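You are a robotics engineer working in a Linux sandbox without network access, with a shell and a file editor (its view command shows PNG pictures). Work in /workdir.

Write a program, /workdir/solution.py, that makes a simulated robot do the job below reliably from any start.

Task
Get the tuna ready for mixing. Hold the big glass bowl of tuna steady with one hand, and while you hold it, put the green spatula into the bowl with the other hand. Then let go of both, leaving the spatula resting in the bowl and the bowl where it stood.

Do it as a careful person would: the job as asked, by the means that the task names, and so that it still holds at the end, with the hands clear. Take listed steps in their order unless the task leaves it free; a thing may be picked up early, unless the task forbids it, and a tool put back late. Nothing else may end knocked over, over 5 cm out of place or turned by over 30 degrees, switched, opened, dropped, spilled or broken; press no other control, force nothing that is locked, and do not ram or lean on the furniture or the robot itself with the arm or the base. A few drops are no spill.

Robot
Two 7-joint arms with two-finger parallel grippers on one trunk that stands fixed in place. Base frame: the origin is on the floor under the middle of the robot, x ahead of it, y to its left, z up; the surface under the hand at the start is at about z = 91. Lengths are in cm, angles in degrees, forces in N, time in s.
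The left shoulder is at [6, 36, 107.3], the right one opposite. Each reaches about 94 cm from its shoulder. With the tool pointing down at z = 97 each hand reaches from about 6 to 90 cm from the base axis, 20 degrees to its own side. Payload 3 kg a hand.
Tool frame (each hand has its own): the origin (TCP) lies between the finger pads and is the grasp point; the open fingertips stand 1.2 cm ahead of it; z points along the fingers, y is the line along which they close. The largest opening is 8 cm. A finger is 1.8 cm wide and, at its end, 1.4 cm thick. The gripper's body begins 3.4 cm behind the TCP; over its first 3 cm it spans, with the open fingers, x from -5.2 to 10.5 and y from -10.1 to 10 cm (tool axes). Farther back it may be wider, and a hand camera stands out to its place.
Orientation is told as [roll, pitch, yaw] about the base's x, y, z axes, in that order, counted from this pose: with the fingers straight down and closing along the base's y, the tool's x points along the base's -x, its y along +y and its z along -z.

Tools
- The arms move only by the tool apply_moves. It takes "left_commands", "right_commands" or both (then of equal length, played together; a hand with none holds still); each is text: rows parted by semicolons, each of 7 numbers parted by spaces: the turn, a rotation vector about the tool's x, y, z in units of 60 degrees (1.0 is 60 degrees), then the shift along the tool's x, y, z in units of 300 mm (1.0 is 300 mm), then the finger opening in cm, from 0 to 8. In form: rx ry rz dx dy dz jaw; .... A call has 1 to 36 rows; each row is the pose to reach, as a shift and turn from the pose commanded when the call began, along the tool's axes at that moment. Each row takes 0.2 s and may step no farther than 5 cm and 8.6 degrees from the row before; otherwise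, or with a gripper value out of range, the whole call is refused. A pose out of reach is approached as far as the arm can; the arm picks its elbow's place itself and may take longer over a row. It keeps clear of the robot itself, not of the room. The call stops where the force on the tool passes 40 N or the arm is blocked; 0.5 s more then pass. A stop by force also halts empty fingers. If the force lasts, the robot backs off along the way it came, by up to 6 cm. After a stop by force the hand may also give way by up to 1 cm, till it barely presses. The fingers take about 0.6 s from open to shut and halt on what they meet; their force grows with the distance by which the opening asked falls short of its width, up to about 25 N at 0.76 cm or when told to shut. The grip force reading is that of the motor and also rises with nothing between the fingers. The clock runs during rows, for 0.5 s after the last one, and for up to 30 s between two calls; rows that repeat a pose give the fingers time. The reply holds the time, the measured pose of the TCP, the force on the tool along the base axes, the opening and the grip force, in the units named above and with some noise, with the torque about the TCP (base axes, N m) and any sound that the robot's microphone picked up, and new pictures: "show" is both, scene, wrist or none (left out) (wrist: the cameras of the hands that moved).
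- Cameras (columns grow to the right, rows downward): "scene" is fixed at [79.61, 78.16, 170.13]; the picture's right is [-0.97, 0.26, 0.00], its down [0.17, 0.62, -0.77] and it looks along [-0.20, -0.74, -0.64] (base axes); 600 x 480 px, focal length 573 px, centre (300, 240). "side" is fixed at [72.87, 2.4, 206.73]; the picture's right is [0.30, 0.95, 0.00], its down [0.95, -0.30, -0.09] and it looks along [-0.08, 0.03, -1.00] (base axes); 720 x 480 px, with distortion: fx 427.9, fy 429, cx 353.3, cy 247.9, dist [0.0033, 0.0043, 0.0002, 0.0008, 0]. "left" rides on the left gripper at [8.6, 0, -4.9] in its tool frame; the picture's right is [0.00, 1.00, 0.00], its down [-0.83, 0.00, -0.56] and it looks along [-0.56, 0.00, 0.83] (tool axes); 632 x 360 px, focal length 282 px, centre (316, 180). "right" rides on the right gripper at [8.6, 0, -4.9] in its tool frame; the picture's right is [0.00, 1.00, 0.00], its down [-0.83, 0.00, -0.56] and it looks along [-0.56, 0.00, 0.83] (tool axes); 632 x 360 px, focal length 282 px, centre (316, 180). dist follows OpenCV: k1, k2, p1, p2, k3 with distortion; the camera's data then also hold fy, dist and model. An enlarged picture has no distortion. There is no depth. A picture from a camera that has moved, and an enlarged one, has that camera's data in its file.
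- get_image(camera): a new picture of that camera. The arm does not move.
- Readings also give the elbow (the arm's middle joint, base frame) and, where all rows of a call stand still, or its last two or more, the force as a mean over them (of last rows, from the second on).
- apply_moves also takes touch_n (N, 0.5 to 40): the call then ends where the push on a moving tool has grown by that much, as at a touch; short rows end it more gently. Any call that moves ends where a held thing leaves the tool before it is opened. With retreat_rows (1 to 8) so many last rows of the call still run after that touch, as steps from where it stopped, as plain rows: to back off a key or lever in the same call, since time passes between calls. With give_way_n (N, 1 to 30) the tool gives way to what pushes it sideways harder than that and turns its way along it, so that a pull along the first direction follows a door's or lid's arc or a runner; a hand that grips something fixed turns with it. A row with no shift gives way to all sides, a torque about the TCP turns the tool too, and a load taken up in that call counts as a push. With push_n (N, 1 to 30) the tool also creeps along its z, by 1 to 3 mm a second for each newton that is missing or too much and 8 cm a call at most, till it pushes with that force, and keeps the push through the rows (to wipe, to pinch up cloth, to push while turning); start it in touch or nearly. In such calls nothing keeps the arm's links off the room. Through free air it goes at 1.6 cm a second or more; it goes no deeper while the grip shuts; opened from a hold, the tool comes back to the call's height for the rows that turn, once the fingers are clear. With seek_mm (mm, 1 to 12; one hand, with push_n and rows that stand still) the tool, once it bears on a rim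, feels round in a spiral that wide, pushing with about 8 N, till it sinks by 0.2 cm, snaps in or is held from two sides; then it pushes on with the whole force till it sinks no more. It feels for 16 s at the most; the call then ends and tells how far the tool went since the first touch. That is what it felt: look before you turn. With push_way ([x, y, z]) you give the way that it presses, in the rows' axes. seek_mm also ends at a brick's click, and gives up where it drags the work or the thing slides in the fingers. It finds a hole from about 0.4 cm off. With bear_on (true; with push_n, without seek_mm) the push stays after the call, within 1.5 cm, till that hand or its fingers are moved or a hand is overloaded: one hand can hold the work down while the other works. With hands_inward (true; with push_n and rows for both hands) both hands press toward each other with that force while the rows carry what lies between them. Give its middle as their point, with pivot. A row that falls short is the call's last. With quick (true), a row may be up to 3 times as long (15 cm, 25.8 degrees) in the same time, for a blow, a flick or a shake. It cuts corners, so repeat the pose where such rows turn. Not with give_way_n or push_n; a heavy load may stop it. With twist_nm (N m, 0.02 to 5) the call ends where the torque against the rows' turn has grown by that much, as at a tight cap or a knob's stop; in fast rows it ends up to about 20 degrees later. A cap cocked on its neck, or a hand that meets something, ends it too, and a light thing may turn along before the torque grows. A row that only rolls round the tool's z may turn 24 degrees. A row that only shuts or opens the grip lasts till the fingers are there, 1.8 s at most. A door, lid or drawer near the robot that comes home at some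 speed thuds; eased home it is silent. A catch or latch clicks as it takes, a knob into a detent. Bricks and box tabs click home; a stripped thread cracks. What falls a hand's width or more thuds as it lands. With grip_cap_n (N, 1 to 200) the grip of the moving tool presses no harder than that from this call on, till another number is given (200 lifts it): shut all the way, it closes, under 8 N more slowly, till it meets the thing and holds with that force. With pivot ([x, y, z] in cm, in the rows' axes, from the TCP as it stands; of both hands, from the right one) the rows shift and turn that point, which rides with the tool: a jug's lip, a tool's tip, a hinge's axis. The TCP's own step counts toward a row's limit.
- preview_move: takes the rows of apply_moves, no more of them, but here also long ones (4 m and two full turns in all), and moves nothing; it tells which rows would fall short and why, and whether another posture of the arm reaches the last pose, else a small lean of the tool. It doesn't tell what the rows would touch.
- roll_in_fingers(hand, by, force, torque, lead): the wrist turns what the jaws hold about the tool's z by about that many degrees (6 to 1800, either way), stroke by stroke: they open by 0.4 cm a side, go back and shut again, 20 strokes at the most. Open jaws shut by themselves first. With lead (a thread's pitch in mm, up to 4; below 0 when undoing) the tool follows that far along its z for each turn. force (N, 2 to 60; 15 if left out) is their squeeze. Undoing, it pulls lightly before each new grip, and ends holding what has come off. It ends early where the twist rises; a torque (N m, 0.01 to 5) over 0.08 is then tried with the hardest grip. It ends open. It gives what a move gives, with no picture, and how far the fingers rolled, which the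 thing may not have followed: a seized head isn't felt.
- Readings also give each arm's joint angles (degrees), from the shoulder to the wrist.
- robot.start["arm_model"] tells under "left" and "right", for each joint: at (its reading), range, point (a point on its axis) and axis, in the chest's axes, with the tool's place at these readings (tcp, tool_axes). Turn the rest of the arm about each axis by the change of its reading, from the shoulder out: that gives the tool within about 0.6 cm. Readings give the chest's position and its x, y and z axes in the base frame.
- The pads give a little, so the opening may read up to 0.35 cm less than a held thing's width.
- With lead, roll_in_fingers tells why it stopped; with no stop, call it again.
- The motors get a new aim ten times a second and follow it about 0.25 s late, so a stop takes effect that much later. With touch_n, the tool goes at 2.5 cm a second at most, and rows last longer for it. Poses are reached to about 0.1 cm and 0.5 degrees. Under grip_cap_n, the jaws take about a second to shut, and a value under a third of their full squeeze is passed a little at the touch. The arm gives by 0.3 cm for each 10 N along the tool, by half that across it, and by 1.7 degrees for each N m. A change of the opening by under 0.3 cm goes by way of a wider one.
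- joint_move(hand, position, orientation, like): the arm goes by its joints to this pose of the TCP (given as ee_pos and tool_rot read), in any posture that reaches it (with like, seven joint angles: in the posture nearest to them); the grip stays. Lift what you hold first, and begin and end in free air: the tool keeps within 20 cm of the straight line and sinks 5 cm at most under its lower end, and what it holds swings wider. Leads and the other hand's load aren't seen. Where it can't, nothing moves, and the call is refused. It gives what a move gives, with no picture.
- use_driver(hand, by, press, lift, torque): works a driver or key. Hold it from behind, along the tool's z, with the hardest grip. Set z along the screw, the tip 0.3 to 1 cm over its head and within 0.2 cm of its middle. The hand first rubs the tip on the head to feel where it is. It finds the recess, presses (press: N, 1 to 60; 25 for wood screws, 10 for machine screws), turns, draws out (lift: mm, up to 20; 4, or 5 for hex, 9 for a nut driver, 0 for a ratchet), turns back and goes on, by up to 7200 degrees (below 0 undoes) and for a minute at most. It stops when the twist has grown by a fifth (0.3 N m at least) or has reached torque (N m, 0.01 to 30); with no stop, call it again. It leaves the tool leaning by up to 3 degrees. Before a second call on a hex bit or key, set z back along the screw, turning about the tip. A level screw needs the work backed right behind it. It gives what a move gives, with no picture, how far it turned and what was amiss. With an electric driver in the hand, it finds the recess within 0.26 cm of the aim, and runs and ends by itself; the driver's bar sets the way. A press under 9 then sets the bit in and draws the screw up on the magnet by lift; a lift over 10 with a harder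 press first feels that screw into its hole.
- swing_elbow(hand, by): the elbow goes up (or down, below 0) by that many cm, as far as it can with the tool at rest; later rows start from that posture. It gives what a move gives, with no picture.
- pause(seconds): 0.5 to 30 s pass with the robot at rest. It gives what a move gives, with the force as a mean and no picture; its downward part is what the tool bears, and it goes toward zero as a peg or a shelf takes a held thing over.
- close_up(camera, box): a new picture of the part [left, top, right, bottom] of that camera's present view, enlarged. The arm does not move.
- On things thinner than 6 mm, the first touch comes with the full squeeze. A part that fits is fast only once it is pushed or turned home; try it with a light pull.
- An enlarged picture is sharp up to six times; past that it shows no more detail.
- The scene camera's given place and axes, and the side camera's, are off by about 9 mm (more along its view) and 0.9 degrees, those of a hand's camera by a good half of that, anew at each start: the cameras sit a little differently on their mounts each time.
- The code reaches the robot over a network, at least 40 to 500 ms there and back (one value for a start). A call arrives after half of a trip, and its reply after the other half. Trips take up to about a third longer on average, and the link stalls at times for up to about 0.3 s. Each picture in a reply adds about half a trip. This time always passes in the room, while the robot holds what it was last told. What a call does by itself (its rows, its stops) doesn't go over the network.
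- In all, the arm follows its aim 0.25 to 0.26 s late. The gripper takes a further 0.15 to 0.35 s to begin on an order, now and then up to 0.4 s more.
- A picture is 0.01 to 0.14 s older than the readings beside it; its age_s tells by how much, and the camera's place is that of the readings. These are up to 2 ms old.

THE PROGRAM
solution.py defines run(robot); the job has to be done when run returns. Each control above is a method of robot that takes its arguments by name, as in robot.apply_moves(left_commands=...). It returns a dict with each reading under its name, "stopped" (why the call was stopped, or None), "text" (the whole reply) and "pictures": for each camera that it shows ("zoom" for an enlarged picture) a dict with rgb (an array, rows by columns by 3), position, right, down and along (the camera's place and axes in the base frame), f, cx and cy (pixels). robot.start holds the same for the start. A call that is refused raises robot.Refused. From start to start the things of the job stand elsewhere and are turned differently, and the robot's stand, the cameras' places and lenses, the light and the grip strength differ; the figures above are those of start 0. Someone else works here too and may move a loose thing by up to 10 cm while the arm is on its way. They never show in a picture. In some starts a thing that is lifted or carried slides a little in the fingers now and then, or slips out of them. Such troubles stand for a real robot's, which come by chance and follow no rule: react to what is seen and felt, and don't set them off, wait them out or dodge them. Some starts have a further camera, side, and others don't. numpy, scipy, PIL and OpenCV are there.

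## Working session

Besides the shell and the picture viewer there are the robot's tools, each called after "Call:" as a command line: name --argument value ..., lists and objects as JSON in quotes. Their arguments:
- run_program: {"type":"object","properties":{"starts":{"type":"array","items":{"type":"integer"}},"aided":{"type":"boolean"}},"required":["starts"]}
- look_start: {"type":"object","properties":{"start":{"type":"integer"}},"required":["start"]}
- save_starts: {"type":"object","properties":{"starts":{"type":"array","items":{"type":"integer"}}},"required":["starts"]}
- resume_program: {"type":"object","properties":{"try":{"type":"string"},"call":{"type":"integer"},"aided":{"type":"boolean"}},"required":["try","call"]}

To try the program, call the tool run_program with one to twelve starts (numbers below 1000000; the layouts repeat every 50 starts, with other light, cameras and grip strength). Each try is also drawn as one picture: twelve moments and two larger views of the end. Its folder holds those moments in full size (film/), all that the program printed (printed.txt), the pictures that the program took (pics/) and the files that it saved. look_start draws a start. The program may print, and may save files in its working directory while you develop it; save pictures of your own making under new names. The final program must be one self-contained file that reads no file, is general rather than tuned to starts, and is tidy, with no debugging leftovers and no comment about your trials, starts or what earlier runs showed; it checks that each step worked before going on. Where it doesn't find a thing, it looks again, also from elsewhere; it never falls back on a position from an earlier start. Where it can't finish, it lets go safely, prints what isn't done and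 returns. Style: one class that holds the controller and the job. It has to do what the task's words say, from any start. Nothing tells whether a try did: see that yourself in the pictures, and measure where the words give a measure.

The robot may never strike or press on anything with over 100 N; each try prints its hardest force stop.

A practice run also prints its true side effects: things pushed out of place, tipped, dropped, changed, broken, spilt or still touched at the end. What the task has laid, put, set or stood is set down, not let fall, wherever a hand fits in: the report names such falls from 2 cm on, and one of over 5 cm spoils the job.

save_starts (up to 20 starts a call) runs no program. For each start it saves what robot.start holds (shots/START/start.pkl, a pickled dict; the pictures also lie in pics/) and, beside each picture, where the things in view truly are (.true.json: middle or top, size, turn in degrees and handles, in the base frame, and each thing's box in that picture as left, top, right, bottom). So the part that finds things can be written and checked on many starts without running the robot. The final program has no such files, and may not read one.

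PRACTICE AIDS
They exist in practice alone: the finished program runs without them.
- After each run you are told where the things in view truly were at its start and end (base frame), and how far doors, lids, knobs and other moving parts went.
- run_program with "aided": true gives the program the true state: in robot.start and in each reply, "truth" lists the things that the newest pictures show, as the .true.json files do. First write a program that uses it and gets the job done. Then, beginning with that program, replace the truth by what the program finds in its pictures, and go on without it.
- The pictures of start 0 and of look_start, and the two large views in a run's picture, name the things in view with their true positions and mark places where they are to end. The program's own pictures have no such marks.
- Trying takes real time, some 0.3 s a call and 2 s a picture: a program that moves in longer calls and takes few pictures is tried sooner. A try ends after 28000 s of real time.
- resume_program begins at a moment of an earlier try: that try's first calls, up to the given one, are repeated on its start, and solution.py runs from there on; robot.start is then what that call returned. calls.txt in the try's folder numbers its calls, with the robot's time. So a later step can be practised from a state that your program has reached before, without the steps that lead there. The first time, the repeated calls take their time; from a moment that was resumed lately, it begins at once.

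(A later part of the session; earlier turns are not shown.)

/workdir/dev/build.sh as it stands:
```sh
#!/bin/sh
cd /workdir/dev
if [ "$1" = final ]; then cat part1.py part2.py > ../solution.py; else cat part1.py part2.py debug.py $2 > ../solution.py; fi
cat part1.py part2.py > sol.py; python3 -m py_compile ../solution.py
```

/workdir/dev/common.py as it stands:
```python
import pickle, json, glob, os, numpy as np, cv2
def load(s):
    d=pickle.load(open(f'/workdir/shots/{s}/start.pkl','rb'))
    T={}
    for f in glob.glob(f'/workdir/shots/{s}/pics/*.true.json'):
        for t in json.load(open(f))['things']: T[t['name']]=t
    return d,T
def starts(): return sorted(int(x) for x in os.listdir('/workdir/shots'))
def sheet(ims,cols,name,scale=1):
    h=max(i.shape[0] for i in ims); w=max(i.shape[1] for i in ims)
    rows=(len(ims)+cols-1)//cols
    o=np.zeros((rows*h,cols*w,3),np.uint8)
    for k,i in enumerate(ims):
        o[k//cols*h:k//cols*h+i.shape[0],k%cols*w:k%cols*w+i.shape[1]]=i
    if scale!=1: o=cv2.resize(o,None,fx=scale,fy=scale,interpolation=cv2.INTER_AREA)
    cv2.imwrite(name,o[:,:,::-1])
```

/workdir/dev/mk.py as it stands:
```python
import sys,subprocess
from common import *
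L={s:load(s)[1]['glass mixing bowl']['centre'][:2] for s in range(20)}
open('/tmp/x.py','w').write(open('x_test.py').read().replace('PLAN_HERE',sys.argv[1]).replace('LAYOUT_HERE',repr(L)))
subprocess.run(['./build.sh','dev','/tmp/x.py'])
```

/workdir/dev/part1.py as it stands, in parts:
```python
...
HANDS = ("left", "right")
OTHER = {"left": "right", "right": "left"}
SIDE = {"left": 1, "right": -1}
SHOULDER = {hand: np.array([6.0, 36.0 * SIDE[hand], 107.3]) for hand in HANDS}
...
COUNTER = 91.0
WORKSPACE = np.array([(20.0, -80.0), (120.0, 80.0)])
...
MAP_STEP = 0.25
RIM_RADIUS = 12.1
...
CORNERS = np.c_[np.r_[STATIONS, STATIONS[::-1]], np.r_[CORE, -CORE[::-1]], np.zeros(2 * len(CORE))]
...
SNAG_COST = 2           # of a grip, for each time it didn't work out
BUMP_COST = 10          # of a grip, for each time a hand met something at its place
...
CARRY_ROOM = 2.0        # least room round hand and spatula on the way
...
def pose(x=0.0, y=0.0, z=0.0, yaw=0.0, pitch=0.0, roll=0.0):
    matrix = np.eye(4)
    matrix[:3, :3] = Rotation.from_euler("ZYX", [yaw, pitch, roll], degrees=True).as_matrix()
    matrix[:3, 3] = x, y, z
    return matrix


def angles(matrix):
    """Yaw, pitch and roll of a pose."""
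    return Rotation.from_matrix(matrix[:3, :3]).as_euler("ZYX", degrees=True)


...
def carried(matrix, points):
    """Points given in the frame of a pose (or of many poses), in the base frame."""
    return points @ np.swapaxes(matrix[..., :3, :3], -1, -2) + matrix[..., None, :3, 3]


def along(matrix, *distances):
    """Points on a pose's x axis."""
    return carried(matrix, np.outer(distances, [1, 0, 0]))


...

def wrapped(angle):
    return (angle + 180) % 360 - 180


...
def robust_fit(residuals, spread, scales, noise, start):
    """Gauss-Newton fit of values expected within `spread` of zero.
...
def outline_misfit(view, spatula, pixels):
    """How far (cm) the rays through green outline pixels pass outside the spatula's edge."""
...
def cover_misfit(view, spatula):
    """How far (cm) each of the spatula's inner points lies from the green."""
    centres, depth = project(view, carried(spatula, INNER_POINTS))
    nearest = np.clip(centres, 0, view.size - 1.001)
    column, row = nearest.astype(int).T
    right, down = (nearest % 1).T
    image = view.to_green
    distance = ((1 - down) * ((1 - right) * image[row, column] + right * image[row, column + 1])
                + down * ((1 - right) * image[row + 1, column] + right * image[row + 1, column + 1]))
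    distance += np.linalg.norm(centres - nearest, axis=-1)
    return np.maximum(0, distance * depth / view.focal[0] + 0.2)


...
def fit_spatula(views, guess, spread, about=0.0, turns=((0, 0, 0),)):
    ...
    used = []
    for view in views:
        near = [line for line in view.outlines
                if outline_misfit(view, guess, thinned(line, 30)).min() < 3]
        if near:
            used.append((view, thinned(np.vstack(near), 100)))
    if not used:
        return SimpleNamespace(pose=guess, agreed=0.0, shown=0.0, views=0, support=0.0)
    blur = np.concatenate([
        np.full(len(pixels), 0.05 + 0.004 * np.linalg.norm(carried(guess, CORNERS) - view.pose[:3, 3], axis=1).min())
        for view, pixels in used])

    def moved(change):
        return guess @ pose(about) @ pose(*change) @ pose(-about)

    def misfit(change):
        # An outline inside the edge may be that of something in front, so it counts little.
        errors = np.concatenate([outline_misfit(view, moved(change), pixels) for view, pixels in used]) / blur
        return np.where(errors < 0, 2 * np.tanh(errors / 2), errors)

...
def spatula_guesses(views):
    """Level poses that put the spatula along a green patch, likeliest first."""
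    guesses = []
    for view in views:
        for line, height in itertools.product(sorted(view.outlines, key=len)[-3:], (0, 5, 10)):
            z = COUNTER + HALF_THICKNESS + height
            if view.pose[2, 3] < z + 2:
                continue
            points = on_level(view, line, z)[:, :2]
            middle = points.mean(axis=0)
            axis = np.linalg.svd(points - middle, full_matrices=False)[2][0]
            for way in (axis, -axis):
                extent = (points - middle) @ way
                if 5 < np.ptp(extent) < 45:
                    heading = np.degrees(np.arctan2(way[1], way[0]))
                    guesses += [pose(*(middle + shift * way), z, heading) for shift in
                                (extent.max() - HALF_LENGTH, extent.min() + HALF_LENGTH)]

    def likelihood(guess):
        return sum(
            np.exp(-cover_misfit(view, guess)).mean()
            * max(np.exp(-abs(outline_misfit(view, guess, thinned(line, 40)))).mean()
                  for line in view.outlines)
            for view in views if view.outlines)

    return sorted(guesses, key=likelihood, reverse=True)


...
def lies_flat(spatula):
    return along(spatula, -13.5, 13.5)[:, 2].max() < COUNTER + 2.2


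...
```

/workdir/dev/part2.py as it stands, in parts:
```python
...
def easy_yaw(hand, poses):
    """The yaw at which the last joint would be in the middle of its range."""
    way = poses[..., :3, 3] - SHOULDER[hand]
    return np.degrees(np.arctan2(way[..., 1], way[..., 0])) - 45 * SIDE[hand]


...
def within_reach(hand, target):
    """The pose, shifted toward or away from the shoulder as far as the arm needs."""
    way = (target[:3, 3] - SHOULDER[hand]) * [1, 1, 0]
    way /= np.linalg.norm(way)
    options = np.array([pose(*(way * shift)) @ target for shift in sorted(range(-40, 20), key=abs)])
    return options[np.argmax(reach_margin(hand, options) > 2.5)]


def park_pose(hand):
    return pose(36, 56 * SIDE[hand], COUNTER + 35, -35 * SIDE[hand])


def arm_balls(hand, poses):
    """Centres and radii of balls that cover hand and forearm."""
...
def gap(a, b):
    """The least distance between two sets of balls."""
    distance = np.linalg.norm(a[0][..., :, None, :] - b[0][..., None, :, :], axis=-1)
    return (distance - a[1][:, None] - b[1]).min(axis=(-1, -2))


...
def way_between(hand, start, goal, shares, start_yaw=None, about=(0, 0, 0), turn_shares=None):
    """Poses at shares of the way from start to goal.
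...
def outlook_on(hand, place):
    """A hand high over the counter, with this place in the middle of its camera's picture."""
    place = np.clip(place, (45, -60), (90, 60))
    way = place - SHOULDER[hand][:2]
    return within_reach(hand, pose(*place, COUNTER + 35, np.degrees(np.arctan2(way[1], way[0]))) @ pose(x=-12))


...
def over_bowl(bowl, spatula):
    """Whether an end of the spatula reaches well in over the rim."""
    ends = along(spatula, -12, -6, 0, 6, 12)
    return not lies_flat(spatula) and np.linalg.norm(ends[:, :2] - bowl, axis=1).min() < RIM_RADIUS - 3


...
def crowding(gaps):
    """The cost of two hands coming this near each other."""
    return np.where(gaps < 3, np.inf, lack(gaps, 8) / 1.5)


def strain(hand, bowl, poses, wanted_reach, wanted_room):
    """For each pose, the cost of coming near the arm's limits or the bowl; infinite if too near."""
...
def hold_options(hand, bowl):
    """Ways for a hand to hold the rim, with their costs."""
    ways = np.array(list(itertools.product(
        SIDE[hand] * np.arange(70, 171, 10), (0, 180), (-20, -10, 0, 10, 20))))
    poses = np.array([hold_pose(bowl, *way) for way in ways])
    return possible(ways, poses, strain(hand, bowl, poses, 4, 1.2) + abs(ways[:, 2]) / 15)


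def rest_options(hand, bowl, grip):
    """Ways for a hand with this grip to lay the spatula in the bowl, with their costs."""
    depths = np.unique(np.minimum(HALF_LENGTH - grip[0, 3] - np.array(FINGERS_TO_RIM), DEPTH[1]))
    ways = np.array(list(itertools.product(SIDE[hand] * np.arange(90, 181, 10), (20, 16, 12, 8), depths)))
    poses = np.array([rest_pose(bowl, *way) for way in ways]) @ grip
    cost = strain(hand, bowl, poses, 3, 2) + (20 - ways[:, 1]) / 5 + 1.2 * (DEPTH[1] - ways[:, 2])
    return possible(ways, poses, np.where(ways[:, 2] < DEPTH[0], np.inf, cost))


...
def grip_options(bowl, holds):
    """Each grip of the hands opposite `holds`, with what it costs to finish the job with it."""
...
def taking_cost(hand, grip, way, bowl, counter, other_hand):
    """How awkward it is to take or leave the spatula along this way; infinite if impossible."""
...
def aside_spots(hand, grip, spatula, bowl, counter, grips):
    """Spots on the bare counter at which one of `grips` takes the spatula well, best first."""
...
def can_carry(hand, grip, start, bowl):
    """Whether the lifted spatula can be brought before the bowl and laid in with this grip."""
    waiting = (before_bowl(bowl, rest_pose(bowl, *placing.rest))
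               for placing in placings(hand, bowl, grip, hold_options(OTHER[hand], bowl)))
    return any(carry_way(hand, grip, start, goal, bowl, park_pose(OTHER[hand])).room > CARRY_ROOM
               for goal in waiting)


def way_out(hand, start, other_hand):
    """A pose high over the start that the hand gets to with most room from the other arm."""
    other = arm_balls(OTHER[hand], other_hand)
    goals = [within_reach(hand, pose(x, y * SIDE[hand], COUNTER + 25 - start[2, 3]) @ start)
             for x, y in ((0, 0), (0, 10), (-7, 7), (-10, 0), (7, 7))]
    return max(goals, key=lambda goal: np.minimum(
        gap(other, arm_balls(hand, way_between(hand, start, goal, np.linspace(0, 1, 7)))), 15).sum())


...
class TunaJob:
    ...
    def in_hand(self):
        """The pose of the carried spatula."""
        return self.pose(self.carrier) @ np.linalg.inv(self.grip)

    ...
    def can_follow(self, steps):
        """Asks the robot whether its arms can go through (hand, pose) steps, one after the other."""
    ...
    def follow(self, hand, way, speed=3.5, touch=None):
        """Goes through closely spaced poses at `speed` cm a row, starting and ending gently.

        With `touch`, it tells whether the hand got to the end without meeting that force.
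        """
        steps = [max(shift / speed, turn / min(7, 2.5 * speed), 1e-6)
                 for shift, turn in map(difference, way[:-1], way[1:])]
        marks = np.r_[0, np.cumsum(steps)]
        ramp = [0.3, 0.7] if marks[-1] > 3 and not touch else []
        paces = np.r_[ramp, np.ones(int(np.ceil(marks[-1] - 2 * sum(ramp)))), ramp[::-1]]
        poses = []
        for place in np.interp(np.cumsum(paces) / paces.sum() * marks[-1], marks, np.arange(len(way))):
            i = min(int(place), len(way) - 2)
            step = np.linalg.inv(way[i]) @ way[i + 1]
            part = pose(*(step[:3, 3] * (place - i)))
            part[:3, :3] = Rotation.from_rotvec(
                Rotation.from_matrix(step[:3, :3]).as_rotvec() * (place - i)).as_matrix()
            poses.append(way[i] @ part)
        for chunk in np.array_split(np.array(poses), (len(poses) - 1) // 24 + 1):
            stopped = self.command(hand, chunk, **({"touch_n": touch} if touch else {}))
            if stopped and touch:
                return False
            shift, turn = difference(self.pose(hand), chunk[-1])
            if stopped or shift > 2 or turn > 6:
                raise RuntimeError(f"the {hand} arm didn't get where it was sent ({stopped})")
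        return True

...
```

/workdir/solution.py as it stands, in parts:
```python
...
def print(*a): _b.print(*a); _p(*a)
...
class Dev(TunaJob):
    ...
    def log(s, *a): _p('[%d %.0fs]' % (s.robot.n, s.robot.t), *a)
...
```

Call:
resume_program --try "028_start159" --call 41 --aided true

```text
start 159: the program ran to its end; ended at 101 s after 11 calls; force stops 0; side effects: spatula was dropped, not set down; green spatula was let fall 20 cm into its place; picture: runs/030_start159/film.png
truly, at the start (base frame, cm): glass mixing bowl middle [86.3, -7.6, 96.3], turned 124.0 degrees; green spatula middle [45.0, 0.0, 91.5], turned 80.0 degrees; pepper mill middle [72.8, -38.8, 94.1], turned -17.0 degrees; head of the pepper mill middle [68.6, -52.4, 94.1], turned to 0.0 degrees (shut 0.0, open 360.0); grind nut of the pepper mill middle [67.6, -55.6, 94.1], turned to 135.0 degrees (shut 0.0, open 270.0)
truly, at the end (base frame, cm): glass mixing bowl middle [86.2, -7.5, 96.3], turned 124.0 degrees; green spatula middle [72.0, -29.2, 91.5], turned 70.0 degrees; grind nut of the pepper mill middle [67.4, -55.5, 94.1], turned to 135.0 degrees (shut 0.0, open 270.0)
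truly, parts that move: head of the pepper mill turns from 0 (shut) to 360 (open) degrees: 0 at the start, 0 to 0 on the way, -0 at the end; grind nut of the pepper mill turns from 0 (shut) to 270 (open) degrees: 135 at the start, 135 to 135 on the way, 135 at the end; base unit drawer slides from 0 (shut) to 475 (open) mm: 0 at the start, 0 to 0 on the way, 0 at the end; second top base unit drawer slides from 0 (shut) to 475 (open) mm: 0 at the start, 0 to 0 on the way, 0 at the end
[ 70.12 -34.9   93.59] 114.01668720374221 24.619858964387056 10.23860358892928
False
touched ([72.0, -29.2, 91.5], 70.0, 0) right [ 69.62 -34.8   94.49 160.2   30.1   -0.1 ] w 0.0 22.6 F [-1.0, 0.1, 1.0] M [-0.02, 0.01, -0.01]
None
dragged ([72.0, -29.2, 91.5], 70.0, 0) right [ 60.37 -31.51  92.51 160.1   30.1   -0.3 ] w 0.0 22.4 F [4.8, -2.8, 7.3] M [-0.05, 0.01, 0.0]
end ([72.0, -29.2, 91.5], 70.0, 0) right [ 35.91 -55.94 126.05  35.     0.1   -0.2 ] w 7.98 0.0 F [-0.3, 0.5, -0.4] M [0.01, 0.03, -0.01]
```

```bash
cd /workdir/dev; ./build.sh final; awk 'length>105{print FILENAME":"FNR": "length}' part1.py part2.py; python3 -m pyflakes ../solution.py 2>&1 | head; python3 - <<'EOF'
import ast,re
src=open('../solution.py').read()
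t=ast.parse(src)
names=[]
for n in t.body:
    if isinstance(n,ast.FunctionDef): names.append(n.name)
    elif isinstance(n,ast.Assign):
        for x in ast.walk(n.targets[0]):
            if isinstance(x,ast.Name): names.append(x.id)
    elif isinstance(n,ast.ClassDef):
        names+= [m.name for m in n.body if isinstance(m,ast.FunctionDef)]
print([n for n in names if len(re.findall(r'\b'+n+r'\b',src))<2])
print(len(src.split('\n')))
EOF
grep -n -i -E "trial|earlier run|debug|test|truth|open\(" ../solution.py
```

```text
part1.py:137: 113
part1.py:180: 106
part1.py:286: 107
part1.py:393: 117
part1.py:401: 110
part1.py:404: 107
part2.py:134: 111
part2.py:229: 106
part2.py:396: 106
part2.py:401: 107
part2.py:406: 112
part2.py:499: 111
part2.py:525: 114
python3.13: No module named pyflakes
['__init__']
1261
```

```bash
cd /workdir/dev; awk 'length>100{print FILENAME":"FNR": "$0}' part1.py part2.py
```

```text
part1.py:137:     cost = (squares / (1 + squares / scales[-1] ** 2)).sum() / noise ** 2 + ((x[free] / spread[free]) ** 2).sum()
part1.py:180:         outlines=[line for line in outlines if len(line) > 8], to_green=np.minimum(outside, 1e3) - inside)
part1.py:286:     cells = np.clip((points[..., :2] - WORKSPACE[0]) / MAP_STEP, 0, np.array(values.shape) - 1).astype(int)
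part1.py:367:                 + down * ((1 - right) * image[row + 1, column] + right * image[row + 1, column + 1]))
part1.py:393:         np.full(len(pixels), 0.05 + 0.004 * np.linalg.norm(carried(guess, CORNERS) - view.pose[:3, 3], axis=1).min())
part1.py:401:         errors = np.concatenate([outline_misfit(view, moved(change), pixels) for view, pixels in used]) / blur
part1.py:404:     scales = [np.maximum(scale / blur, 1.5) for scale in (2, 1.5, 1, 0.7, 0.5, 0.35, 0.25, 0.15, 0.1, 0.1)]
part1.py:407:     explained = np.array([(outline_misfit(view, found, pixels) < 0.45).mean() for view, pixels in used])
part2.py:28:     return wrapped(np.degrees(np.arctan2(poses[..., 1, 0], poses[..., 0, 0])) - easy_yaw(hand, poses))
part2.py:134:     return within_reach(hand, pose(*place, COUNTER + 35, np.degrees(np.arctan2(way[1], way[0]))) @ pose(x=-12))
part2.py:144:     return not lies_flat(spatula) and np.linalg.norm(ends[:, :2] - bowl, axis=1).min() < RIM_RADIUS - 3
part2.py:189:     """Hand poses, in the frame of the spatula lying flat, that let a drooping one down round its tip."""
part2.py:229:     ways = np.array(list(itertools.product(SIDE[hand] * np.arange(90, 181, 10), (20, 16, 12, 8), depths)))
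part2.py:236:     """Ways to lay the spatula in while the other hand holds the bowl; each further one is roomier."""
part2.py:271:     return strain(hand, bowl, poses, 3, 2.5).max() + crowding(others) + 4 * things.any() + 10 * on_rim
part2.py:288:                                                   park_pose(OTHER[option.hand])) for option in grips)
part2.py:294:     """Hand poses that carry the spatula round the bowl between two poses, with most room on the way.
part2.py:305:         poses = way_between(hand, start @ grip, goal @ grip, shares, start_yaw, held[:3, 3], turn_shares)
part2.py:329:         gap(other, arm_balls(hand, way_between(hand, start, goal, np.linspace(0, 1, 7)))), 15).sum())
part2.py:396:             options = [option for option in grip_options(self.bowl, {self.holder: hold}) if option.direct]
part2.py:398:             options = grip_options(self.bowl, {hand: hold_options(hand, self.bowl) for hand in HANDS})
part2.py:401:             bumps = sum(np.linalg.norm((spatula @ option.grip)[:2, 3] - bump) < 2.5 for bump in self.bumps)
part2.py:402:             option.cost += (taking_cost(option.hand, option.grip, way, self.bowl, self.counter, other)
part2.py:406:             if not self.holder and option.direct and not can_carry(option.hand, option.grip, way[2], self.bowl):
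part2.py:418:         """Takes the spatula, looking at it anew at each stage of the approach, and lifts it clear."""
part2.py:478:         """Slides the blade in over the rim, lets it sink on the tuna and lays the handle on the rim."""
part2.py:498:         gaps = gap(arm_balls(self.holder, self.pose(self.holder)), arm_balls(self.carrier, rest.poses))
part2.py:499:         cost = rest.cost + crowding(gaps) + abs(wrapped(rest.ways[:, 0] + 180 - angles(self.in_hand())[0])) / 5
part2.py:521:         grips = grip_options(self.bowl, {other: hold_options(other, self.bowl) for other in HANDS})[:4]
part2.py:522:         for spot in aside_spots(hand, steps[-1], self.in_hand(), self.bowl, self.counter, grips)[:12]:
part2.py:525:             if way.room > CARRY_ROOM and self.can_follow([(hand, step) for step in (*way.poses[8::8], down[-1])]):
part2.py:559:         for step in (self.free_hands, self.release_bowl, self.lay_aside, self.put_down, self.free_hands):
part2.py:697:         """Asks the robot whether its arms can go through (hand, pose) steps, one after the other."""
part2.py:731:         for place in np.interp(np.cumsum(paces) / paces.sum() * marks[-1], marks, np.arange(len(way))):
```

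```bash
cd /workdir/dev; cp part1.py old/part1_g.py; cp part2.py old/part2_g.py; python3 - <<'EOF'
def edit(path,pairs):
    s=open(path).read()
    for old,new in pairs:
        assert s.count(old)==1,(path,s.count(old),old)
        s=s.replace(old,new)
    open(path,'w').write(s)
edit('part1.py',[
('''def wrapped(angle):''','''def bearing(way):
    """The yaw of a direction, or of many."""
    return np.degrees(np.arctan2(way[..., 1], way[..., 0]))


def wrapped(angle):'''),
('''    cost = (squares / (1 + squares / scales[-1] ** 2)).sum() / noise ** 2 + ((x[free] / spread[free]) ** 2).sum()
    return SimpleNamespace(values=x, cost=cost)''',
'''    misfit = (squares / (1 + squares / scales[-1] ** 2)).sum() / noise ** 2
    return SimpleNamespace(values=x, cost=misfit + ((x[free] / spread[free]) ** 2).sum())'''),
('''        outlines=[line for line in outlines if len(line) > 8], to_green=np.minimum(outside, 1e3) - inside)''',
'''        outlines=[line for line in outlines if len(line) > 8],
        to_green=np.minimum(outside, 1e3) - inside)'''),
('''    cells = np.clip((points[..., :2] - WORKSPACE[0]) / MAP_STEP, 0, np.array(values.shape) - 1).astype(int)
''','''    cells = (points[..., :2] - WORKSPACE[0]) / MAP_STEP
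    cells = np.clip(cells, 0, np.array(values.shape) - 1).astype(int)
'''),
('''    image = view.to_green
    distance = ((1 - down) * ((1 - right) * image[row, column] + right * image[row, column + 1])
                + down * ((1 - right) * image[row + 1, column] + right * image[row + 1, column + 1]))
    distance += np.linalg.norm(centres - nearest, axis=-1)
''','''    upper, lower = ((1 - right) * view.to_green[line, column] + right * view.to_green[line, column + 1]
                    for line in (row, row + 1))
    distance = (1 - down) * upper + down * lower + np.linalg.norm(centres - nearest, axis=-1)
'''.replace('''    upper, lower = ((1 - right) * view.to_green[line, column] + right * view.to_green[line, column + 1]
''','''    image = view.to_green
    upper, lower = ((1 - right) * image[line, column] + right * image[line, column + 1]
''')),
('''    blur = np.concatenate([
        np.full(len(pixels), 0.05 + 0.004 * np.linalg.norm(carried(guess, CORNERS) - view.pose[:3, 3], axis=1).min())
        for view, pixels in used])
''','''    ranges = np.array([np.linalg.norm(carried(guess, CORNERS) - view.pose[:3, 3], axis=1).min()
                       for view, _ in used])
    blur = np.repeat(0.05 + 0.004 * ranges, [len(pixels) for _, pixels in used])
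'''),
('''    def misfit(change):
        # An outline inside the edge may be that of something in front, so it counts little.
        errors = np.concatenate([outline_misfit(view, moved(change), pixels) for view, pixels in used]) / blur
''','''    def misfits(spatula):
        return [outline_misfit(view, spatula, pixels) for view, pixels in used]

    def residuals(change):
        # An outline inside the edge may be that of something in front, so it counts little.
        errors = np.concatenate(misfits(moved(change))) / blur
'''),
('''    scales = [np.maximum(scale / blur, 1.5) for scale in (2, 1.5, 1, 0.7, 0.5, 0.35, 0.25, 0.15, 0.1, 0.1)]
    fits = [robust_fit(misfit, spread''','''    scales = [np.maximum(scale / blur, 1.5)
              for scale in (2, 1.5, 1, 0.7, 0.5, 0.35, 0.25, 0.15, 0.1, 0.1)]
    fits = [robust_fit(residuals, spread'''),
('''np.array([(outline_misfit(view, found, pixels) < 0.45).mean() for view, pixels in used])''',
'''np.array([(errors < 0.45).mean() for errors in misfits(found)])'''),
('''                    heading = np.degrees(np.arctan2(way[1], way[0]))
                    guesses += [pose(*(middle + shift * way), z, heading) for shift in''',
'''                    guesses += [pose(*(middle + shift * way), z, bearing(way)) for shift in'''),
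])
edit('part2.py',[
('''    way = poses[..., :3, 3] - SHOULDER[hand]
    return np.degrees(np.arctan2(way[..., 1], way[..., 0])) - 45 * SIDE[hand]''',
'''    return bearing(poses[..., :3, 3] - SHOULDER[hand]) - 45 * SIDE[hand]'''),
('''wrapped(np.degrees(np.arctan2(poses[..., 1, 0], poses[..., 0, 0])) - easy_yaw(hand, poses))''',
'''wrapped(bearing(poses[..., :3, 0]) - easy_yaw(hand, poses))'''),
('''    way = place - SHOULDER[hand][:2]
    return within_reach(hand, pose(*place, COUNTER + 35, np.degrees(np.arctan2(way[1], way[0]))) @ pose(x=-12))''',
'''    above = pose(*place, COUNTER + 35, bearing(place - SHOULDER[hand][:2]))
    return within_reach(hand, above @ pose(x=-12))'''),
('''    ends = along(spatula, -12, -6, 0, 6, 12)
    return not lies_flat(spatula) and np.linalg.norm(ends[:, :2] - bowl, axis=1).min() < RIM_RADIUS - 3''',
'''    offsets = along(spatula, -12, -6, 0, 6, 12)[:, :2] - bowl
    return not lies_flat(spatula) and np.linalg.norm(offsets, axis=1).min() < RIM_RADIUS - 3'''),
('''"""Whether an end of the spatula reaches well in over the rim."""''','''"""Whether a part of the spatula reaches well in over the rim."""'''),
('''"""Hand poses, in the frame of the spatula lying flat, that let a drooping one down round its tip."""''',
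'''"""Hand poses, in the flat spatula's frame, that let a drooping one down round its tip."""'''),
('''    ways = np.array(list(itertools.product(SIDE[hand] * np.arange(90, 181, 10), (20, 16, 12, 8), depths)))''',
'''    ways = np.array(list(itertools.product(
        SIDE[hand] * np.arange(90, 181, 10), (20, 16, 12, 8), depths)))'''),
('''"""Ways to lay the spatula in while the other hand holds the bowl; each further one is roomier."""''',
'''"""Ways to lay the spatula in while the other hand holds the bowl, each roomier than the last."""'''.replace('Ways to lay the spatula in while the other hand holds the bowl, each roomier than the last.','Ways to lay the spatula in beside the hand on the bowl, each roomier than the last.')),
('''    return strain(hand, bowl, poses, 3, 2.5).max() + crowding(others) + 4 * things.any() + 10 * on_rim''',
'''    return (strain(hand, bowl, poses, 3, 2.5).max() + crowding(others)
            + 4 * things.any() + 10 * on_rim)'''),
('''                                                  park_pose(OTHER[option.hand])) for option in grips)''',
'''                                                  park_pose(OTHER[option.hand]))
                        for option in grips)'''),
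('''"""Hand poses that carry the spatula round the bowl between two poses, with most room on the way.''',
'''"""Hand poses that carry the spatula round the bowl from start to goal, with most room.'''),
('''        poses = way_between(hand, start @ grip, goal @ grip, shares, start_yaw, held[:3, 3], turn_shares)''',
'''        poses = way_between(hand, start @ grip, goal @ grip, shares, start_yaw,
                            held[:3, 3], turn_shares)'''),
('''    return max(goals, key=lambda goal: np.minimum(
        gap(other, arm_balls(hand, way_between(hand, start, goal, np.linspace(0, 1, 7)))), 15).sum())''',
'''    ways = [way_between(hand, start, goal, np.linspace(0, 1, 7)) for goal in goals]
    rooms = [np.minimum(gap(other, arm_balls(hand, way)), 15).sum() for way in ways]
    return goals[np.argmax(rooms)]'''),
('''def rest_options(hand, bowl, grip):''','''def all_holds(bowl):
    return {hand: hold_options(hand, bowl) for hand in HANDS}


def rest_options(hand, bowl, grip):'''),
('''            options = [option for option in grip_options(self.bowl, {self.holder: hold}) if option.direct]''',
'''            options = [option for option in grip_options(self.bowl, {self.holder: hold})
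                       if option.direct]'''),
('''grip_options(self.bowl, {hand: hold_options(hand, self.bowl) for hand in HANDS})''','''grip_options(self.bowl, all_holds(self.bowl))'''),
('''grip_options(self.bowl, {other: hold_options(other, self.bowl) for other in HANDS})[:4]''','''grip_options(self.bowl, all_holds(self.bowl))[:4]'''),
('''            bumps = sum(np.linalg.norm((spatula @ option.grip)[:2, 3] - bump) < 2.5 for bump in self.bumps)
            option.cost += (taking_cost(option.hand, option.grip, way, self.bowl, self.counter, other)
                            + SNAG_COST * self.snags.count(option.name) + BUMP_COST * bumps)
''','''            place = (spatula @ option.grip)[:2, 3]
            bumps = sum(np.linalg.norm(place - bump) < 2.5 for bump in self.bumps)
            option.cost += (
                taking_cost(option.hand, option.grip, way, self.bowl, self.counter, other)
                + SNAG_COST * self.snags.count(option.name) + BUMP_COST * bumps)
'''),
('''            if not self.holder and option.direct and not can_carry(option.hand, option.grip, way[2], self.bowl):''',
'''            if (not self.holder and option.direct
                    and not can_carry(option.hand, option.grip, way[2], self.bowl)):'''),
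('''"""Takes the spatula, looking at it anew at each stage of the approach, and lifts it clear."""''',
'''"""Takes the spatula, looking at it anew at each stage of the approach, and lifts it."""'''),
('''"""Slides the blade in over the rim, lets it sink on the tuna and lays the handle on the rim."""''',
'''"""Slides the blade in, lets it sink on the tuna and lays the handle on the rim."""'''),
('''        gaps = gap(arm_balls(self.holder, self.pose(self.holder)), arm_balls(self.carrier, rest.poses))
        cost = rest.cost + crowding(gaps) + abs(wrapped(rest.ways[:, 0] + 180 - angles(self.in_hand())[0])) / 5
''','''        gaps = gap(arm_balls(self.holder, self.pose(self.holder)),
                   arm_balls(self.carrier, rest.poses))
        turns = abs(wrapped(rest.ways[:, 0] + 180 - angles(self.in_hand())[0]))
        cost = rest.cost + crowding(gaps) + turns / 5
'''),
('''        for spot in aside_spots(hand, steps[-1], self.in_hand(), self.bowl, self.counter, grips)[:12]:''',
'''        spots = aside_spots(hand, steps[-1], self.in_hand(), self.bowl, self.counter, grips)
        for spot in spots[:12]:'''),
('''            if way.room > CARRY_ROOM and self.can_follow([(hand, step) for step in (*way.poses[8::8], down[-1])]):''',
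'''            if way.room > CARRY_ROOM and self.can_follow(
                    [(hand, step) for step in (*way.poses[8::8], down[-1])]):'''),
('''        for step in (self.free_hands, self.release_bowl, self.lay_aside, self.put_down, self.free_hands):''',
'''        """Lets go of all that is held, as gently as still can be, and tells what isn't done."""
        for step in (self.free_hands, self.release_bowl, self.lay_aside,
                     self.put_down, self.free_hands):'''),
('''"""Asks the robot whether its arms can go through (hand, pose) steps, one after the other."""''',
'''"""Asks the robot whether its arms can go through (hand, pose) steps in turn."""'''),
('''        poses = []
        for place in np.interp(np.cumsum(paces) / paces.sum() * marks[-1], marks, np.arange(len(way))):''',
'''        places = np.interp(np.cumsum(paces) / paces.sum() * marks[-1], marks, np.arange(len(way)))
        poses = []
        for place in places:'''),
])
EOF
awk 'length>100{print FILENAME":"FNR": "$0}' part1.py part2.py; ./build.sh final; cat t_plan3.py; python3 t_fit5.py part1 | tail -5; python3 t_fit5.py part1_g | tail -5
```

```text
from common import *
from sol import *
import time,sys
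np.set_printoptions(precision=1,suppress=True,linewidth=200)
sp_=lambda T: np.r_[T[:3,3],angles(T)]
class R:
    Refused=Exception
    def preview_move(s,**k): return {'text':''}
for s in (map(int,sys.argv[1:]) if sys.argv[1:] else range(20)):
    d,T=load(s); r=R(); r.start=d
    j=TunaJob(r); t=time.time(); V=j.learn([make_view(*e) for e in d['pictures'].items()]); j.survey(V); t1=time.time()-t
    o=j.choose_grip(); t2=time.time()-t-t1
    P=placings(o.hand,j.bowl,o.grip,hold_options(OTHER[o.hand],j.bowl))
    out=''
    if P:
        p=P[0]; st=lift_way(j.bowl,j.spatula)[-1]
        w=carry_way(o.hand,o.grip,st,before_bowl(j.bowl,rest_pose(j.bowl,*p.rest)),j.bowl,park_pose(OTHER[o.hand]),None)
        tw=twist(o.hand,w.poses)
        g=gap(arm_balls(OTHER[o.hand],hold_pose(j.bowl,*p.hold)),arm_balls(o.hand,rest_pose(j.bowl,*p.rest)@o.grip)); out='gap %.1f place %.1f'%(g,p.cost),p.hold,p.rest,'room %.1f twist %.0f..%.0f'%(w.room,tw[0],tw[-1])
    print(s,'%.1f %.1fs'%(t1,t2),o.name,'%.1f'%o.cost,*out)
024_start102 94 ('right', 20.3, (-15, 0)) noside ([68.6, -3.6, 103.5], 49.0, 28) [-0.38 -0.02 -0.22 -0.76 -9.74  0.    0.09]
024_start103 17 ('left', 20.3, (20, 0)) hand ([47.1, 34.7, 93.5], -42.0, 0) [ 0.1   0.04  0.5   0.06 -4.7  -0.    0.  ]
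hand 109 [[0.07, 0.24, 1.6], [0.06, 0.13, 0.26], [0.07, 0.22, 0.5], [0.29, 0.55, 1.1], [0.95, 3.14, 28.66], [0.05, 0.23, 0.7], [0.0, 0.0, 0.03]]
noside 46 [[0.07, 0.21, 0.41], [0.07, 0.14, 0.21], [0.05, 0.14, 0.22], [0.24, 0.49, 0.76], [0.44, 2.28, 13.85], [0.27, 0.82, 3.22], [0.0, 0.0, 0.2]]
spat 102 [[0.08, 0.17, 0.25], [0.06, 0.17, 0.41], [0.0, 0.0, 0.0], [0.28, 0.67, 0.89], [0.0, 0.0, 0.0], [0.0, 0.0, 0.0], [0.0, 0.01, 0.05]]
024_start102 94 ('right', 20.3, (-15, 0)) noside ([68.6, -3.6, 103.5], 49.0, 28) [-0.38 -0.02 -0.22 -0.76 -9.74  0.    0.09]
024_start103 17 ('left', 20.3, (20, 0)) hand ([47.1, 34.7, 93.5], -42.0, 0) [ 0.1   0.04  0.5   0.06 -4.7  -0.    0.  ]
hand 109 [[0.07, 0.24, 1.6], [0.06, 0.13, 0.26], [0.07, 0.22, 0.5], [0.29, 0.55, 1.1], [0.95, 3.14, 28.66], [0.05, 0.23, 0.7], [0.0, 0.0, 0.03]]
noside 46 [[0.07, 0.21, 0.41], [0.07, 0.14, 0.21], [0.05, 0.14, 0.22], [0.24, 0.49, 0.76], [0.44, 2.28, 13.85], [0.27, 0.82, 3.22], [0.0, 0.0, 0.2]]
spat 102 [[0.08, 0.17, 0.25], [0.06, 0.17, 0.41], [0.0, 0.0, 0.0], [0.28, 0.67, 0.89], [0.0, 0.0, 0.0], [0.0, 0.0, 0.0], [0.0, 0.01, 0.05]]
```

```bash
cd /workdir/dev; timeout 300 python3 t_plan3.py 0 7 11 19; python3 mk.py "{3:['droop','bowl_early'],5:['spat_early','bowl_late'],8:['drop_in'],13:['give_up']}"
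```

```text
0 1.3 1.4s ('right', 20.3, (10, 0)) 3.3 gap 7.0 place 3.3 [140   0   0] [-120.     8.    19.3] room 25.7 twist -33..16
7 1.2 1.4s ('right', 20.3, (20, 180)) 8.4 gap 5.2 place 7.8 [130   0   0] [-100.     8.    19.3] room 8.3 twist -47..-141
11 1.3 1.5s ('right', 20.3, (20, 180)) 9.9 gap 3.0 place 5.3 [ 80 180 -20] [-150.    20.    19.3] room 4.5 twist 11..140
19 1.3 0.9s ('right', 20.3, (20, 0)) 8.2 gap 6.1 place 5.1 [130   0  10] [-140.     8.    19.3] room 7.2 twist -2..-18
```

Call:
run_program --starts '[153,155,158,169]' --aided true

```text
start 153: the program ran to its end; ended at 228 s after 124 calls; force stops 0; side effects: none; picture: runs/031_start153/film.png
truly, at the start (base frame, cm): glass mixing bowl middle [80.4, -3.8, 96.3], turned -11.0 degrees; green spatula middle [47.1, 34.6, 91.5], turned -42.0 degrees; pepper mill middle [72.8, -33.8, 94.1], turned -17.0 degrees; head of the pepper mill middle [68.6, -47.4, 94.1], turned to 0.0 degrees (shut 0.0, open 360.0); mayonnaise spoon middle [75.0, 42.0, 91.9], turned -82.0 degrees; grind nut of the pepper mill middle [67.6, -50.6, 94.1], turned to 135.0 degrees (shut 0.0, open 270.0)
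truly, at the end (base frame, cm): glass mixing bowl middle [80.4, -3.7, 96.3], turned -11.0 degrees; green spatula middle [76.9, 2.3, 100.0], turned -60.0 degrees; grind nut of the pepper mill middle [67.6, -50.6, 94.1], turned to 135.0 degrees (shut 0.0, open 270.0)
truly, parts that move: head of the pepper mill turns from 0 (shut) to 360 (open) degrees: 0 at the start, 0 to 0 on the way, 0 at the end; grind nut of the pepper mill turns from 0 (shut) to 270 (open) degrees: 135 at the start, 135 to 135 on the way, 135 at the end; top base unit drawer slides from 0 (shut) to 475 (open) mm: 0 at the start, 0 to 0 on the way, 0 at the end; base unit drawer slides from 0 (shut) to 475 (open) mm: 0 at the start, 0 to 0 on the way, 0 at the end
Looking again: the bowl is no longer where it was seen
Looking again: the spatula has slipped out of the fingers
Done: the spatula rests in the bowl and both hands are clear.

start 155: the program ran to its end; ended at 129 s after 95 calls; force stops 0; side effects: none; picture: runs/031_start155/film.png
truly, at the start (base frame, cm): glass mixing bowl middle [78.7, -2.8, 96.3], turned -157.0 degrees; green spatula middle [47.8, 3.5, 91.5], turned 67.0 degrees
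truly, at the end (base frame, cm): glass mixing bowl middle [78.7, -2.8, 96.3], turned -157.0 degrees; green spatula middle [76.3, -9.2, 100.1], turned 69.0 degrees
truly, parts that move: base unit drawer slides from 0 (shut) to 475 (open) mm: 0 at the start, 0 to 0 on the way, 0 at the end; head of the pepper mill turns from 0 (shut) to 360 (open) degrees: 0 at the start, 0 to 0 on the way, 0 at the end; grind nut of the pepper mill turns from 0 (shut) to 270 (open) degrees: 135 at the start, 135 to 135 on the way, 135 at the end
Looking again: the spatula is no longer where it was seen
Looking again: the bowl is no longer where it was seen
Done: the spatula rests in the bowl and both hands are clear.

start 158: the program ran to its end; ended at 172 s after 131 calls; force stops 0; side effects: none; picture: runs/031_start158/film.png
truly, at the start (base frame, cm): glass mixing bowl middle [81.6, 3.7, 96.3], turned -103.0 degrees; green spatula middle [58.8, 38.9, 91.5], turned 126.0 degrees
truly, at the end (base frame, cm): glass mixing bowl middle [81.6, 3.7, 96.3], turned -103.0 degrees; green spatula middle [79.3, 10.6, 99.9], turned -70.0 degrees
truly, parts that move: top base unit drawer slides from 0 (shut) to 475 (open) mm: 0 at the start, 0 to 0 on the way, 0 at the end; head of the pepper mill turns from 0 (shut) to 360 (open) degrees: 0 at the start, 0 to 0 on the way, 0 at the end; base unit drawer slides from 0 (shut) to 475 (open) mm: 0 at the start, 0 to 0 on the way, 0 at the end
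Looking again: the spatula has slipped out of the fingers
Looking again: no hand can get at the spatula
Done: the spatula rests in the bowl and both hands are clear.

start 169: the program ran to its end; ended at 109 s after 65 calls; force stops 0; side effects: none; picture: runs/031_start169/film.png
truly, at the start (base frame, cm): glass mixing bowl middle [90.7, -0.9, 96.3], turned -66.0 degrees; green spatula middle [53.0, 36.5, 91.5], turned 97.0 degrees
truly, at the end (base frame, cm): glass mixing bowl middle [90.7, -0.9, 96.3], turned -66.0 degrees; green spatula middle [85.9, -6.5, 99.9], turned 52.0 degrees; grind nut of the pepper mill middle [67.6, -55.6, 94.1], turned to 135.0 degrees (shut 0.0, open 270.0)
truly, parts that move: head of the pepper mill turns from 0 (shut) to 360 (open) degrees: 0 at the start, 0 to 0 on the way, 0 at the end; grind nut of the pepper mill turns from 0 (shut) to 270 (open) degrees: 135 at the start, 135 to 135 on the way, 135 at the end
Done: the spatula rests in the bowl and both hands are clear.
```

```bash
cd /workdir/dev; ./build.sh final; tail -5 ../solution.py; grep -c "Dev\|_Spy\|log.txt" ../solution.py; md5sum ../solution.py
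```

```text
            self.move(hand, park_pose(hand), jaw=8.0)


def run(robot):
    TunaJob(robot).run()
0
2dd6792f90f1335c45d614e4cf1b99a2  ../solution.py
```

Call:
run_program --starts '[20,21,22,23,24,25,26,27,28,29]'

```text
start 20: the program ran to its end; ended at 105 s after 65 calls; force stops 0; side effects: none; picture: runs/032_start20/film.png
truly, at the start (base frame, cm): glass mixing bowl middle [91.6, -7.3, 96.3], turned 85.0 degrees; green spatula middle [53.3, 25.7, 91.5], turned -104.0 degrees
truly, at the end (base frame, cm): glass mixing bowl middle [91.5, -7.4, 96.3], turned 84.0 degrees; green spatula middle [86.3, -3.0, 100.0], turned -39.0 degrees; grind nut of the pepper mill middle [67.6, -55.6, 94.1], turned to 135.0 degrees (shut 0.0, open 270.0)
truly, parts that move: grind nut of the pepper mill turns from 0 (shut) to 270 (open) degrees: 135 at the start, 135 to 135 on the way, 135 at the end; head of the pepper mill turns from 0 (shut) to 360 (open) degrees: 0 at the start, 0 to 0 on the way, 0 at the end
Done: the spatula rests in the bowl and both hands are clear.

start 21: the program ran to its end; ended at 94 s after 64 calls; force stops 0; side effects: none; picture: runs/032_start21/film.png
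truly, at the start (base frame, cm): glass mixing bowl middle [65.5, -7.1, 96.3], turned 102.0 degrees; green spatula middle [47.0, 19.7, 91.5], turned 29.0 degrees; mayonnaise spoon middle [75.0, 32.0, 91.9], turned -82.0 degrees; pepper mill middle [72.8, -43.8, 94.1], turned -17.0 degrees
truly, at the end (base frame, cm): glass mixing bowl middle [65.5, -7.2, 96.3], turned 102.0 degrees; green spatula middle [65.5, -14.2, 100.0], turned 90.0 degrees
truly, parts that move: top base unit drawer slides from 0 (shut) to 475 (open) mm: 0 at the start, 0 to 0 on the way, 0 at the end; second base unit drawer slides from 0 (shut) to 475 (open) mm: 0 at the start, 0 to 0 on the way, 0 at the end; head of the pepper mill turns from 0 (shut) to 360 (open) degrees: 0 at the start, 0 to 0 on the way, 0 at the end
Done: the spatula rests in the bowl and both hands are clear.

start 22: the program ran to its end; ended at 219 s after 138 calls; force stops 0; side effects: none; picture: runs/032_start22/film.png
truly, at the start (base frame, cm): glass mixing bowl middle [85.6, -9.6, 96.3], turned -99.0 degrees; green spatula middle [52.9, 17.9, 91.5], turned -128.0 degrees
truly, at the end (base frame, cm): glass mixing bowl middle [85.8, -9.5, 96.3], turned -100.0 degrees; green spatula middle [79.3, -5.8, 100.0], turned -30.0 degrees
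truly, parts that move: top base unit drawer slides from 0 (shut) to 475 (open) mm: 0 at the start, 0 to 0 on the way, 0 at the end; second base unit drawer slides from 0 (shut) to 475 (open) mm: 0 at the start, 0 to 0 on the way, 0 at the end; kitchen scale tare button slides from 0 (shut) to 2 (open) mm: -0 at the start, -0 to -0 on the way, -0 at the end; base unit drawer slides from 0 (shut) to 475 (open) mm: 0 at the start, 0 to 0 on the way, 0 at the end; head of the pepper mill turns from 0 (shut) to 360 (open) degrees: 0 at the start, 0 to 0 on the way, 0 at the end; grind nut of the pepper mill turns from 0 (shut) to 270 (open) degrees: 135 at the start, 135 to 135 on the way, 135 at the end
Looking again: the spatula has slipped out of the fingers
Looking again: the spatula has slipped out of the fingers
Looking again: the spatula has slipped out of the fingers
Done: the spatula rests in the bowl and both hands are clear.

start 23: the program ran to its end; ended at 110 s after 62 calls; force stops 0; side effects: none; picture: runs/032_start23/film.png
truly, at the start (base frame, cm): glass mixing bowl middle [73.2, 2.1, 96.3], turned -67.0 degrees; green spatula middle [48.5, 42.4, 91.5], turned 69.0 degrees; pepper mill middle [67.8, -33.8, 94.1], turned -17.0 degrees
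truly, at the end (base frame, cm): glass mixing bowl middle [73.2, 2.1, 96.3], turned -67.0 degrees; green spatula middle [73.4, 9.2, 100.0], turned -89.0 degrees; grind nut of the pepper mill middle [62.6, -50.6, 94.1], turned to 135.0 degrees (shut 0.0, open 270.0); head of the pepper mill middle [63.6, -47.4, 94.1], turned to 0.0 degrees (shut 0.0, open 360.0)
truly, parts that move: grind nut of the pepper mill turns from 0 (shut) to 270 (open) degrees: 135 at the start, 135 to 135 on the way, 135 at the end; head of the pepper mill turns from 0 (shut) to 360 (open) degrees: 0 at the start, 0 to 0 on the way, 0 at the end; kitchen scale tare button slides from 0 (shut) to 2 (open) mm: -0 at the start, -0 to -0 on the way, -0 at the end
Done: the spatula rests in the bowl and both hands are clear.

start 24: the program ran to its end; ended at 85 s after 61 calls; force stops 0; side effects: none; picture: runs/032_start24/film.png
truly, at the start (base frame, cm): glass mixing bowl middle [81.0, 2.4, 96.3], turned 86.0 degrees; green spatula middle [49.1, 0.7, 91.5], turned -124.0 degrees
truly, at the end (base frame, cm): glass mixing bowl middle [81.0, 2.4, 96.3], turned 86.0 degrees; green spatula middle [76.6, 7.4, 100.0], turned -50.0 degrees
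truly, parts that move: base unit drawer slides from 0 (shut) to 475 (open) mm: 0 at the start, 0 to 0 on the way, 0 at the end; top base unit drawer slides from 0 (shut) to 475 (open) mm: 0 at the start, 0 to 0 on the way, 0 at the end; head of the pepper mill turns from 0 (shut) to 360 (open) degrees: 0 at the start, 0 to 0 on the way, 0 at the end
Done: the spatula rests in the bowl and both hands are clear.

start 25: the program ran to its end; ended at 91 s after 62 calls; force stops 0; side effects: none; picture: runs/032_start25/film.png
truly, at the start (base frame, cm): glass mixing bowl middle [77.1, 4.9, 96.3], turned 40.0 degrees; green spatula middle [40.5, 26.7, 91.5], turned -164.0 degrees; mayonnaise spoon middle [70.0, 37.0, 91.9], turned -82.0 degrees
truly, at the end (base frame, cm): glass mixing bowl middle [77.0, 4.9, 96.3], turned 41.0 degrees; green spatula middle [77.1, 11.8, 100.1], turned -90.0 degrees; grind nut of the pepper mill middle [62.6, -55.6, 94.1], turned to 135.0 degrees (shut 0.0, open 270.0); head of the pepper mill middle [63.6, -52.4, 94.1], turned to 0.0 degrees (shut 0.0, open 360.0)
truly, parts that move: grind nut of the pepper mill turns from 0 (shut) to 270 (open) degrees: 135 at the start, 135 to 135 on the way, 135 at the end; head of the pepper mill turns from 0 (shut) to 360 (open) degrees: 0 at the start, 0 to 0 on the way, 0 at the end; kitchen scale tare button slides from 0 (shut) to 2 (open) mm: -0 at the start, -0 to -0 on the way, -0 at the end
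Done: the spatula rests in the bowl and both hands are clear.

start 26: the program ran to its end; ended at 99 s after 61 calls; force stops 0; side effects: none; picture: runs/032_start26/film.png
truly, at the start (base frame, cm): glass mixing bowl middle [87.4, 0.0, 96.3], turned 122.0 degrees; green spatula middle [49.5, -5.4, 91.5], turned -80.0 degrees; pepper mill middle [72.8, -38.8, 94.1], turned -17.0 degrees; mayonnaise spoon middle [75.0, 37.0, 91.9], turned -82.0 degrees
truly, at the end (base frame, cm): glass mixing bowl middle [87.4, 0.0, 96.3], turned 122.0 degrees; green spatula middle [83.1, 5.3, 99.8], turned -50.0 degrees
truly, parts that move: grind nut of the pepper mill turns from 0 (shut) to 270 (open) degrees: 135 at the start, 135 to 135 on the way, 135 at the end; head of the pepper mill turns from 0 (shut) to 360 (open) degrees: 0 at the start, 0 to 0 on the way, 0 at the end
Done: the spatula rests in the bowl and both hands are clear.

start 27: the program ran to its end; ended at 142 s after 86 calls; force stops 0; side effects: none; picture: runs/032_start27/film.png
truly, at the start (base frame, cm): glass mixing bowl middle [83.1, -3.4, 96.3], turned 98.0 degrees; green spatula middle [46.2, 4.5, 91.5], turned 138.0 degrees; pepper mill middle [67.8, -38.8, 94.1], turned -17.0 degrees; mayonnaise spoon middle [70.0, 37.0, 91.9], turned -82.0 degrees
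truly, at the end (base frame, cm): glass mixing bowl middle [82.8, -3.2, 96.3], turned 98.0 degrees; green spatula middle [79.8, -9.3, 99.9], turned 59.0 degrees; grind nut of the pepper mill middle [62.6, -55.6, 94.1], turned to 135.0 degrees (shut 0.0, open 270.0); head of the pepper mill middle [63.6, -52.4, 94.1], turned to 0.0 degrees (shut 0.0, open 360.0)
truly, parts that move: grind nut of the pepper mill turns from 0 (shut) to 270 (open) degrees: 135 at the start, 135 to 135 on the way, 135 at the end; head of the pepper mill turns from 0 (shut) to 360 (open) degrees: 0 at the start, 0 to 0 on the way, 0 at the end; base unit drawer slides from 0 (shut) to 475 (open) mm: 0 at the start, 0 to 0 on the way, 0 at the end
Looking again: the spatula has slipped out of the fingers
Done: the spatula rests in the bowl and both hands are clear.

start 28: the program ran to its end; ended at 93 s after 62 calls; force stops 0; side effects: none; picture: runs/032_start28/film.png
truly, at the start (base frame, cm): glass mixing bowl middle [76.8, -5.3, 96.3], turned 89.0 degrees; green spatula middle [46.0, 25.2, 91.5], turned 165.0 degrees; pepper mill middle [67.8, -38.8, 94.1], turned -17.0 degrees; head of the pepper mill middle [63.6, -52.4, 94.1], turned to 0.0 degrees (shut 0.0, open 360.0); mayonnaise spoon middle [70.0, 37.0, 91.9], turned -82.0 degrees; grind nut of the pepper mill middle [62.6, -55.6, 94.1], turned to 135.0 degrees (shut 0.0, open 270.0)
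truly, at the end (base frame, cm): glass mixing bowl middle [76.7, -5.4, 96.3], turned 90.0 degrees; green spatula middle [73.2, 0.3, 99.9], turned -59.0 degrees; grind nut of the pepper mill middle [62.6, -55.6, 94.1], turned to 135.0 degrees (shut 0.0, open 270.0); head of the pepper mill middle [63.6, -52.4, 94.1], turned to 0.0 degrees (shut 0.0, open 360.0)
truly, parts that move: head of the pepper mill turns from 0 (shut) to 360 (open) degrees: 0 at the start, 0 to 0 on the way, 0 at the end; grind nut of the pepper mill turns from 0 (shut) to 270 (open) degrees: 135 at the start, 135 to 135 on the way, 135 at the end; top base unit drawer slides from 0 (shut) to 475 (open) mm: 0 at the start, 0 to 0 on the way, 0 at the end; base unit drawer slides from 0 (shut) to 475 (open) mm: 0 at the start, 0 to 0 on the way, 0 at the end
Done: the spatula rests in the bowl and both hands are clear.

start 29: the program ran to its end; ended at 140 s after 89 calls; force stops 0; side effects: none; picture: runs/032_start29/film.png
truly, at the start (base frame, cm): glass mixing bowl middle [82.9, -1.5, 96.3], turned 109.0 degrees; green spatula middle [49.4, 15.8, 91.5], turned 125.0 degrees
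truly, at the end (base frame, cm): glass mixing bowl middle [82.9, -1.5, 96.3], turned 110.0 degrees; green spatula middle [79.6, -7.6, 99.9], turned 59.0 degrees; grind nut of the pepper mill middle [62.6, -60.6, 94.1], turned to 135.0 degrees (shut 0.0, open 270.0); head of the pepper mill middle [63.6, -57.4, 94.1], turned to 0.0 degrees (shut 0.0, open 360.0)
truly, parts that move: grind nut of the pepper mill turns from 0 (shut) to 270 (open) degrees: 135 at the start, 135 to 135 on the way, 135 at the end; head of the pepper mill turns from 0 (shut) to 360 (open) degrees: 0 at the start, 0 to 0 on the way, 0 at the end; base unit drawer slides from 0 (shut) to 475 (open) mm: 0 at the start, 0 to 0 on the way, 0 at the end; top base unit drawer slides from 0 (shut) to 475 (open) mm: 0 at the start, 0 to 0 on the way, 0 at the end; kitchen scale tare button slides from 0 (shut) to 2 (open) mm: -0 at the start, -0 to -0 on the way, -0 at the end
Looking again: the spatula has slipped out of the fingers
Done: the spatula rests in the bowl and both hands are clear.
```

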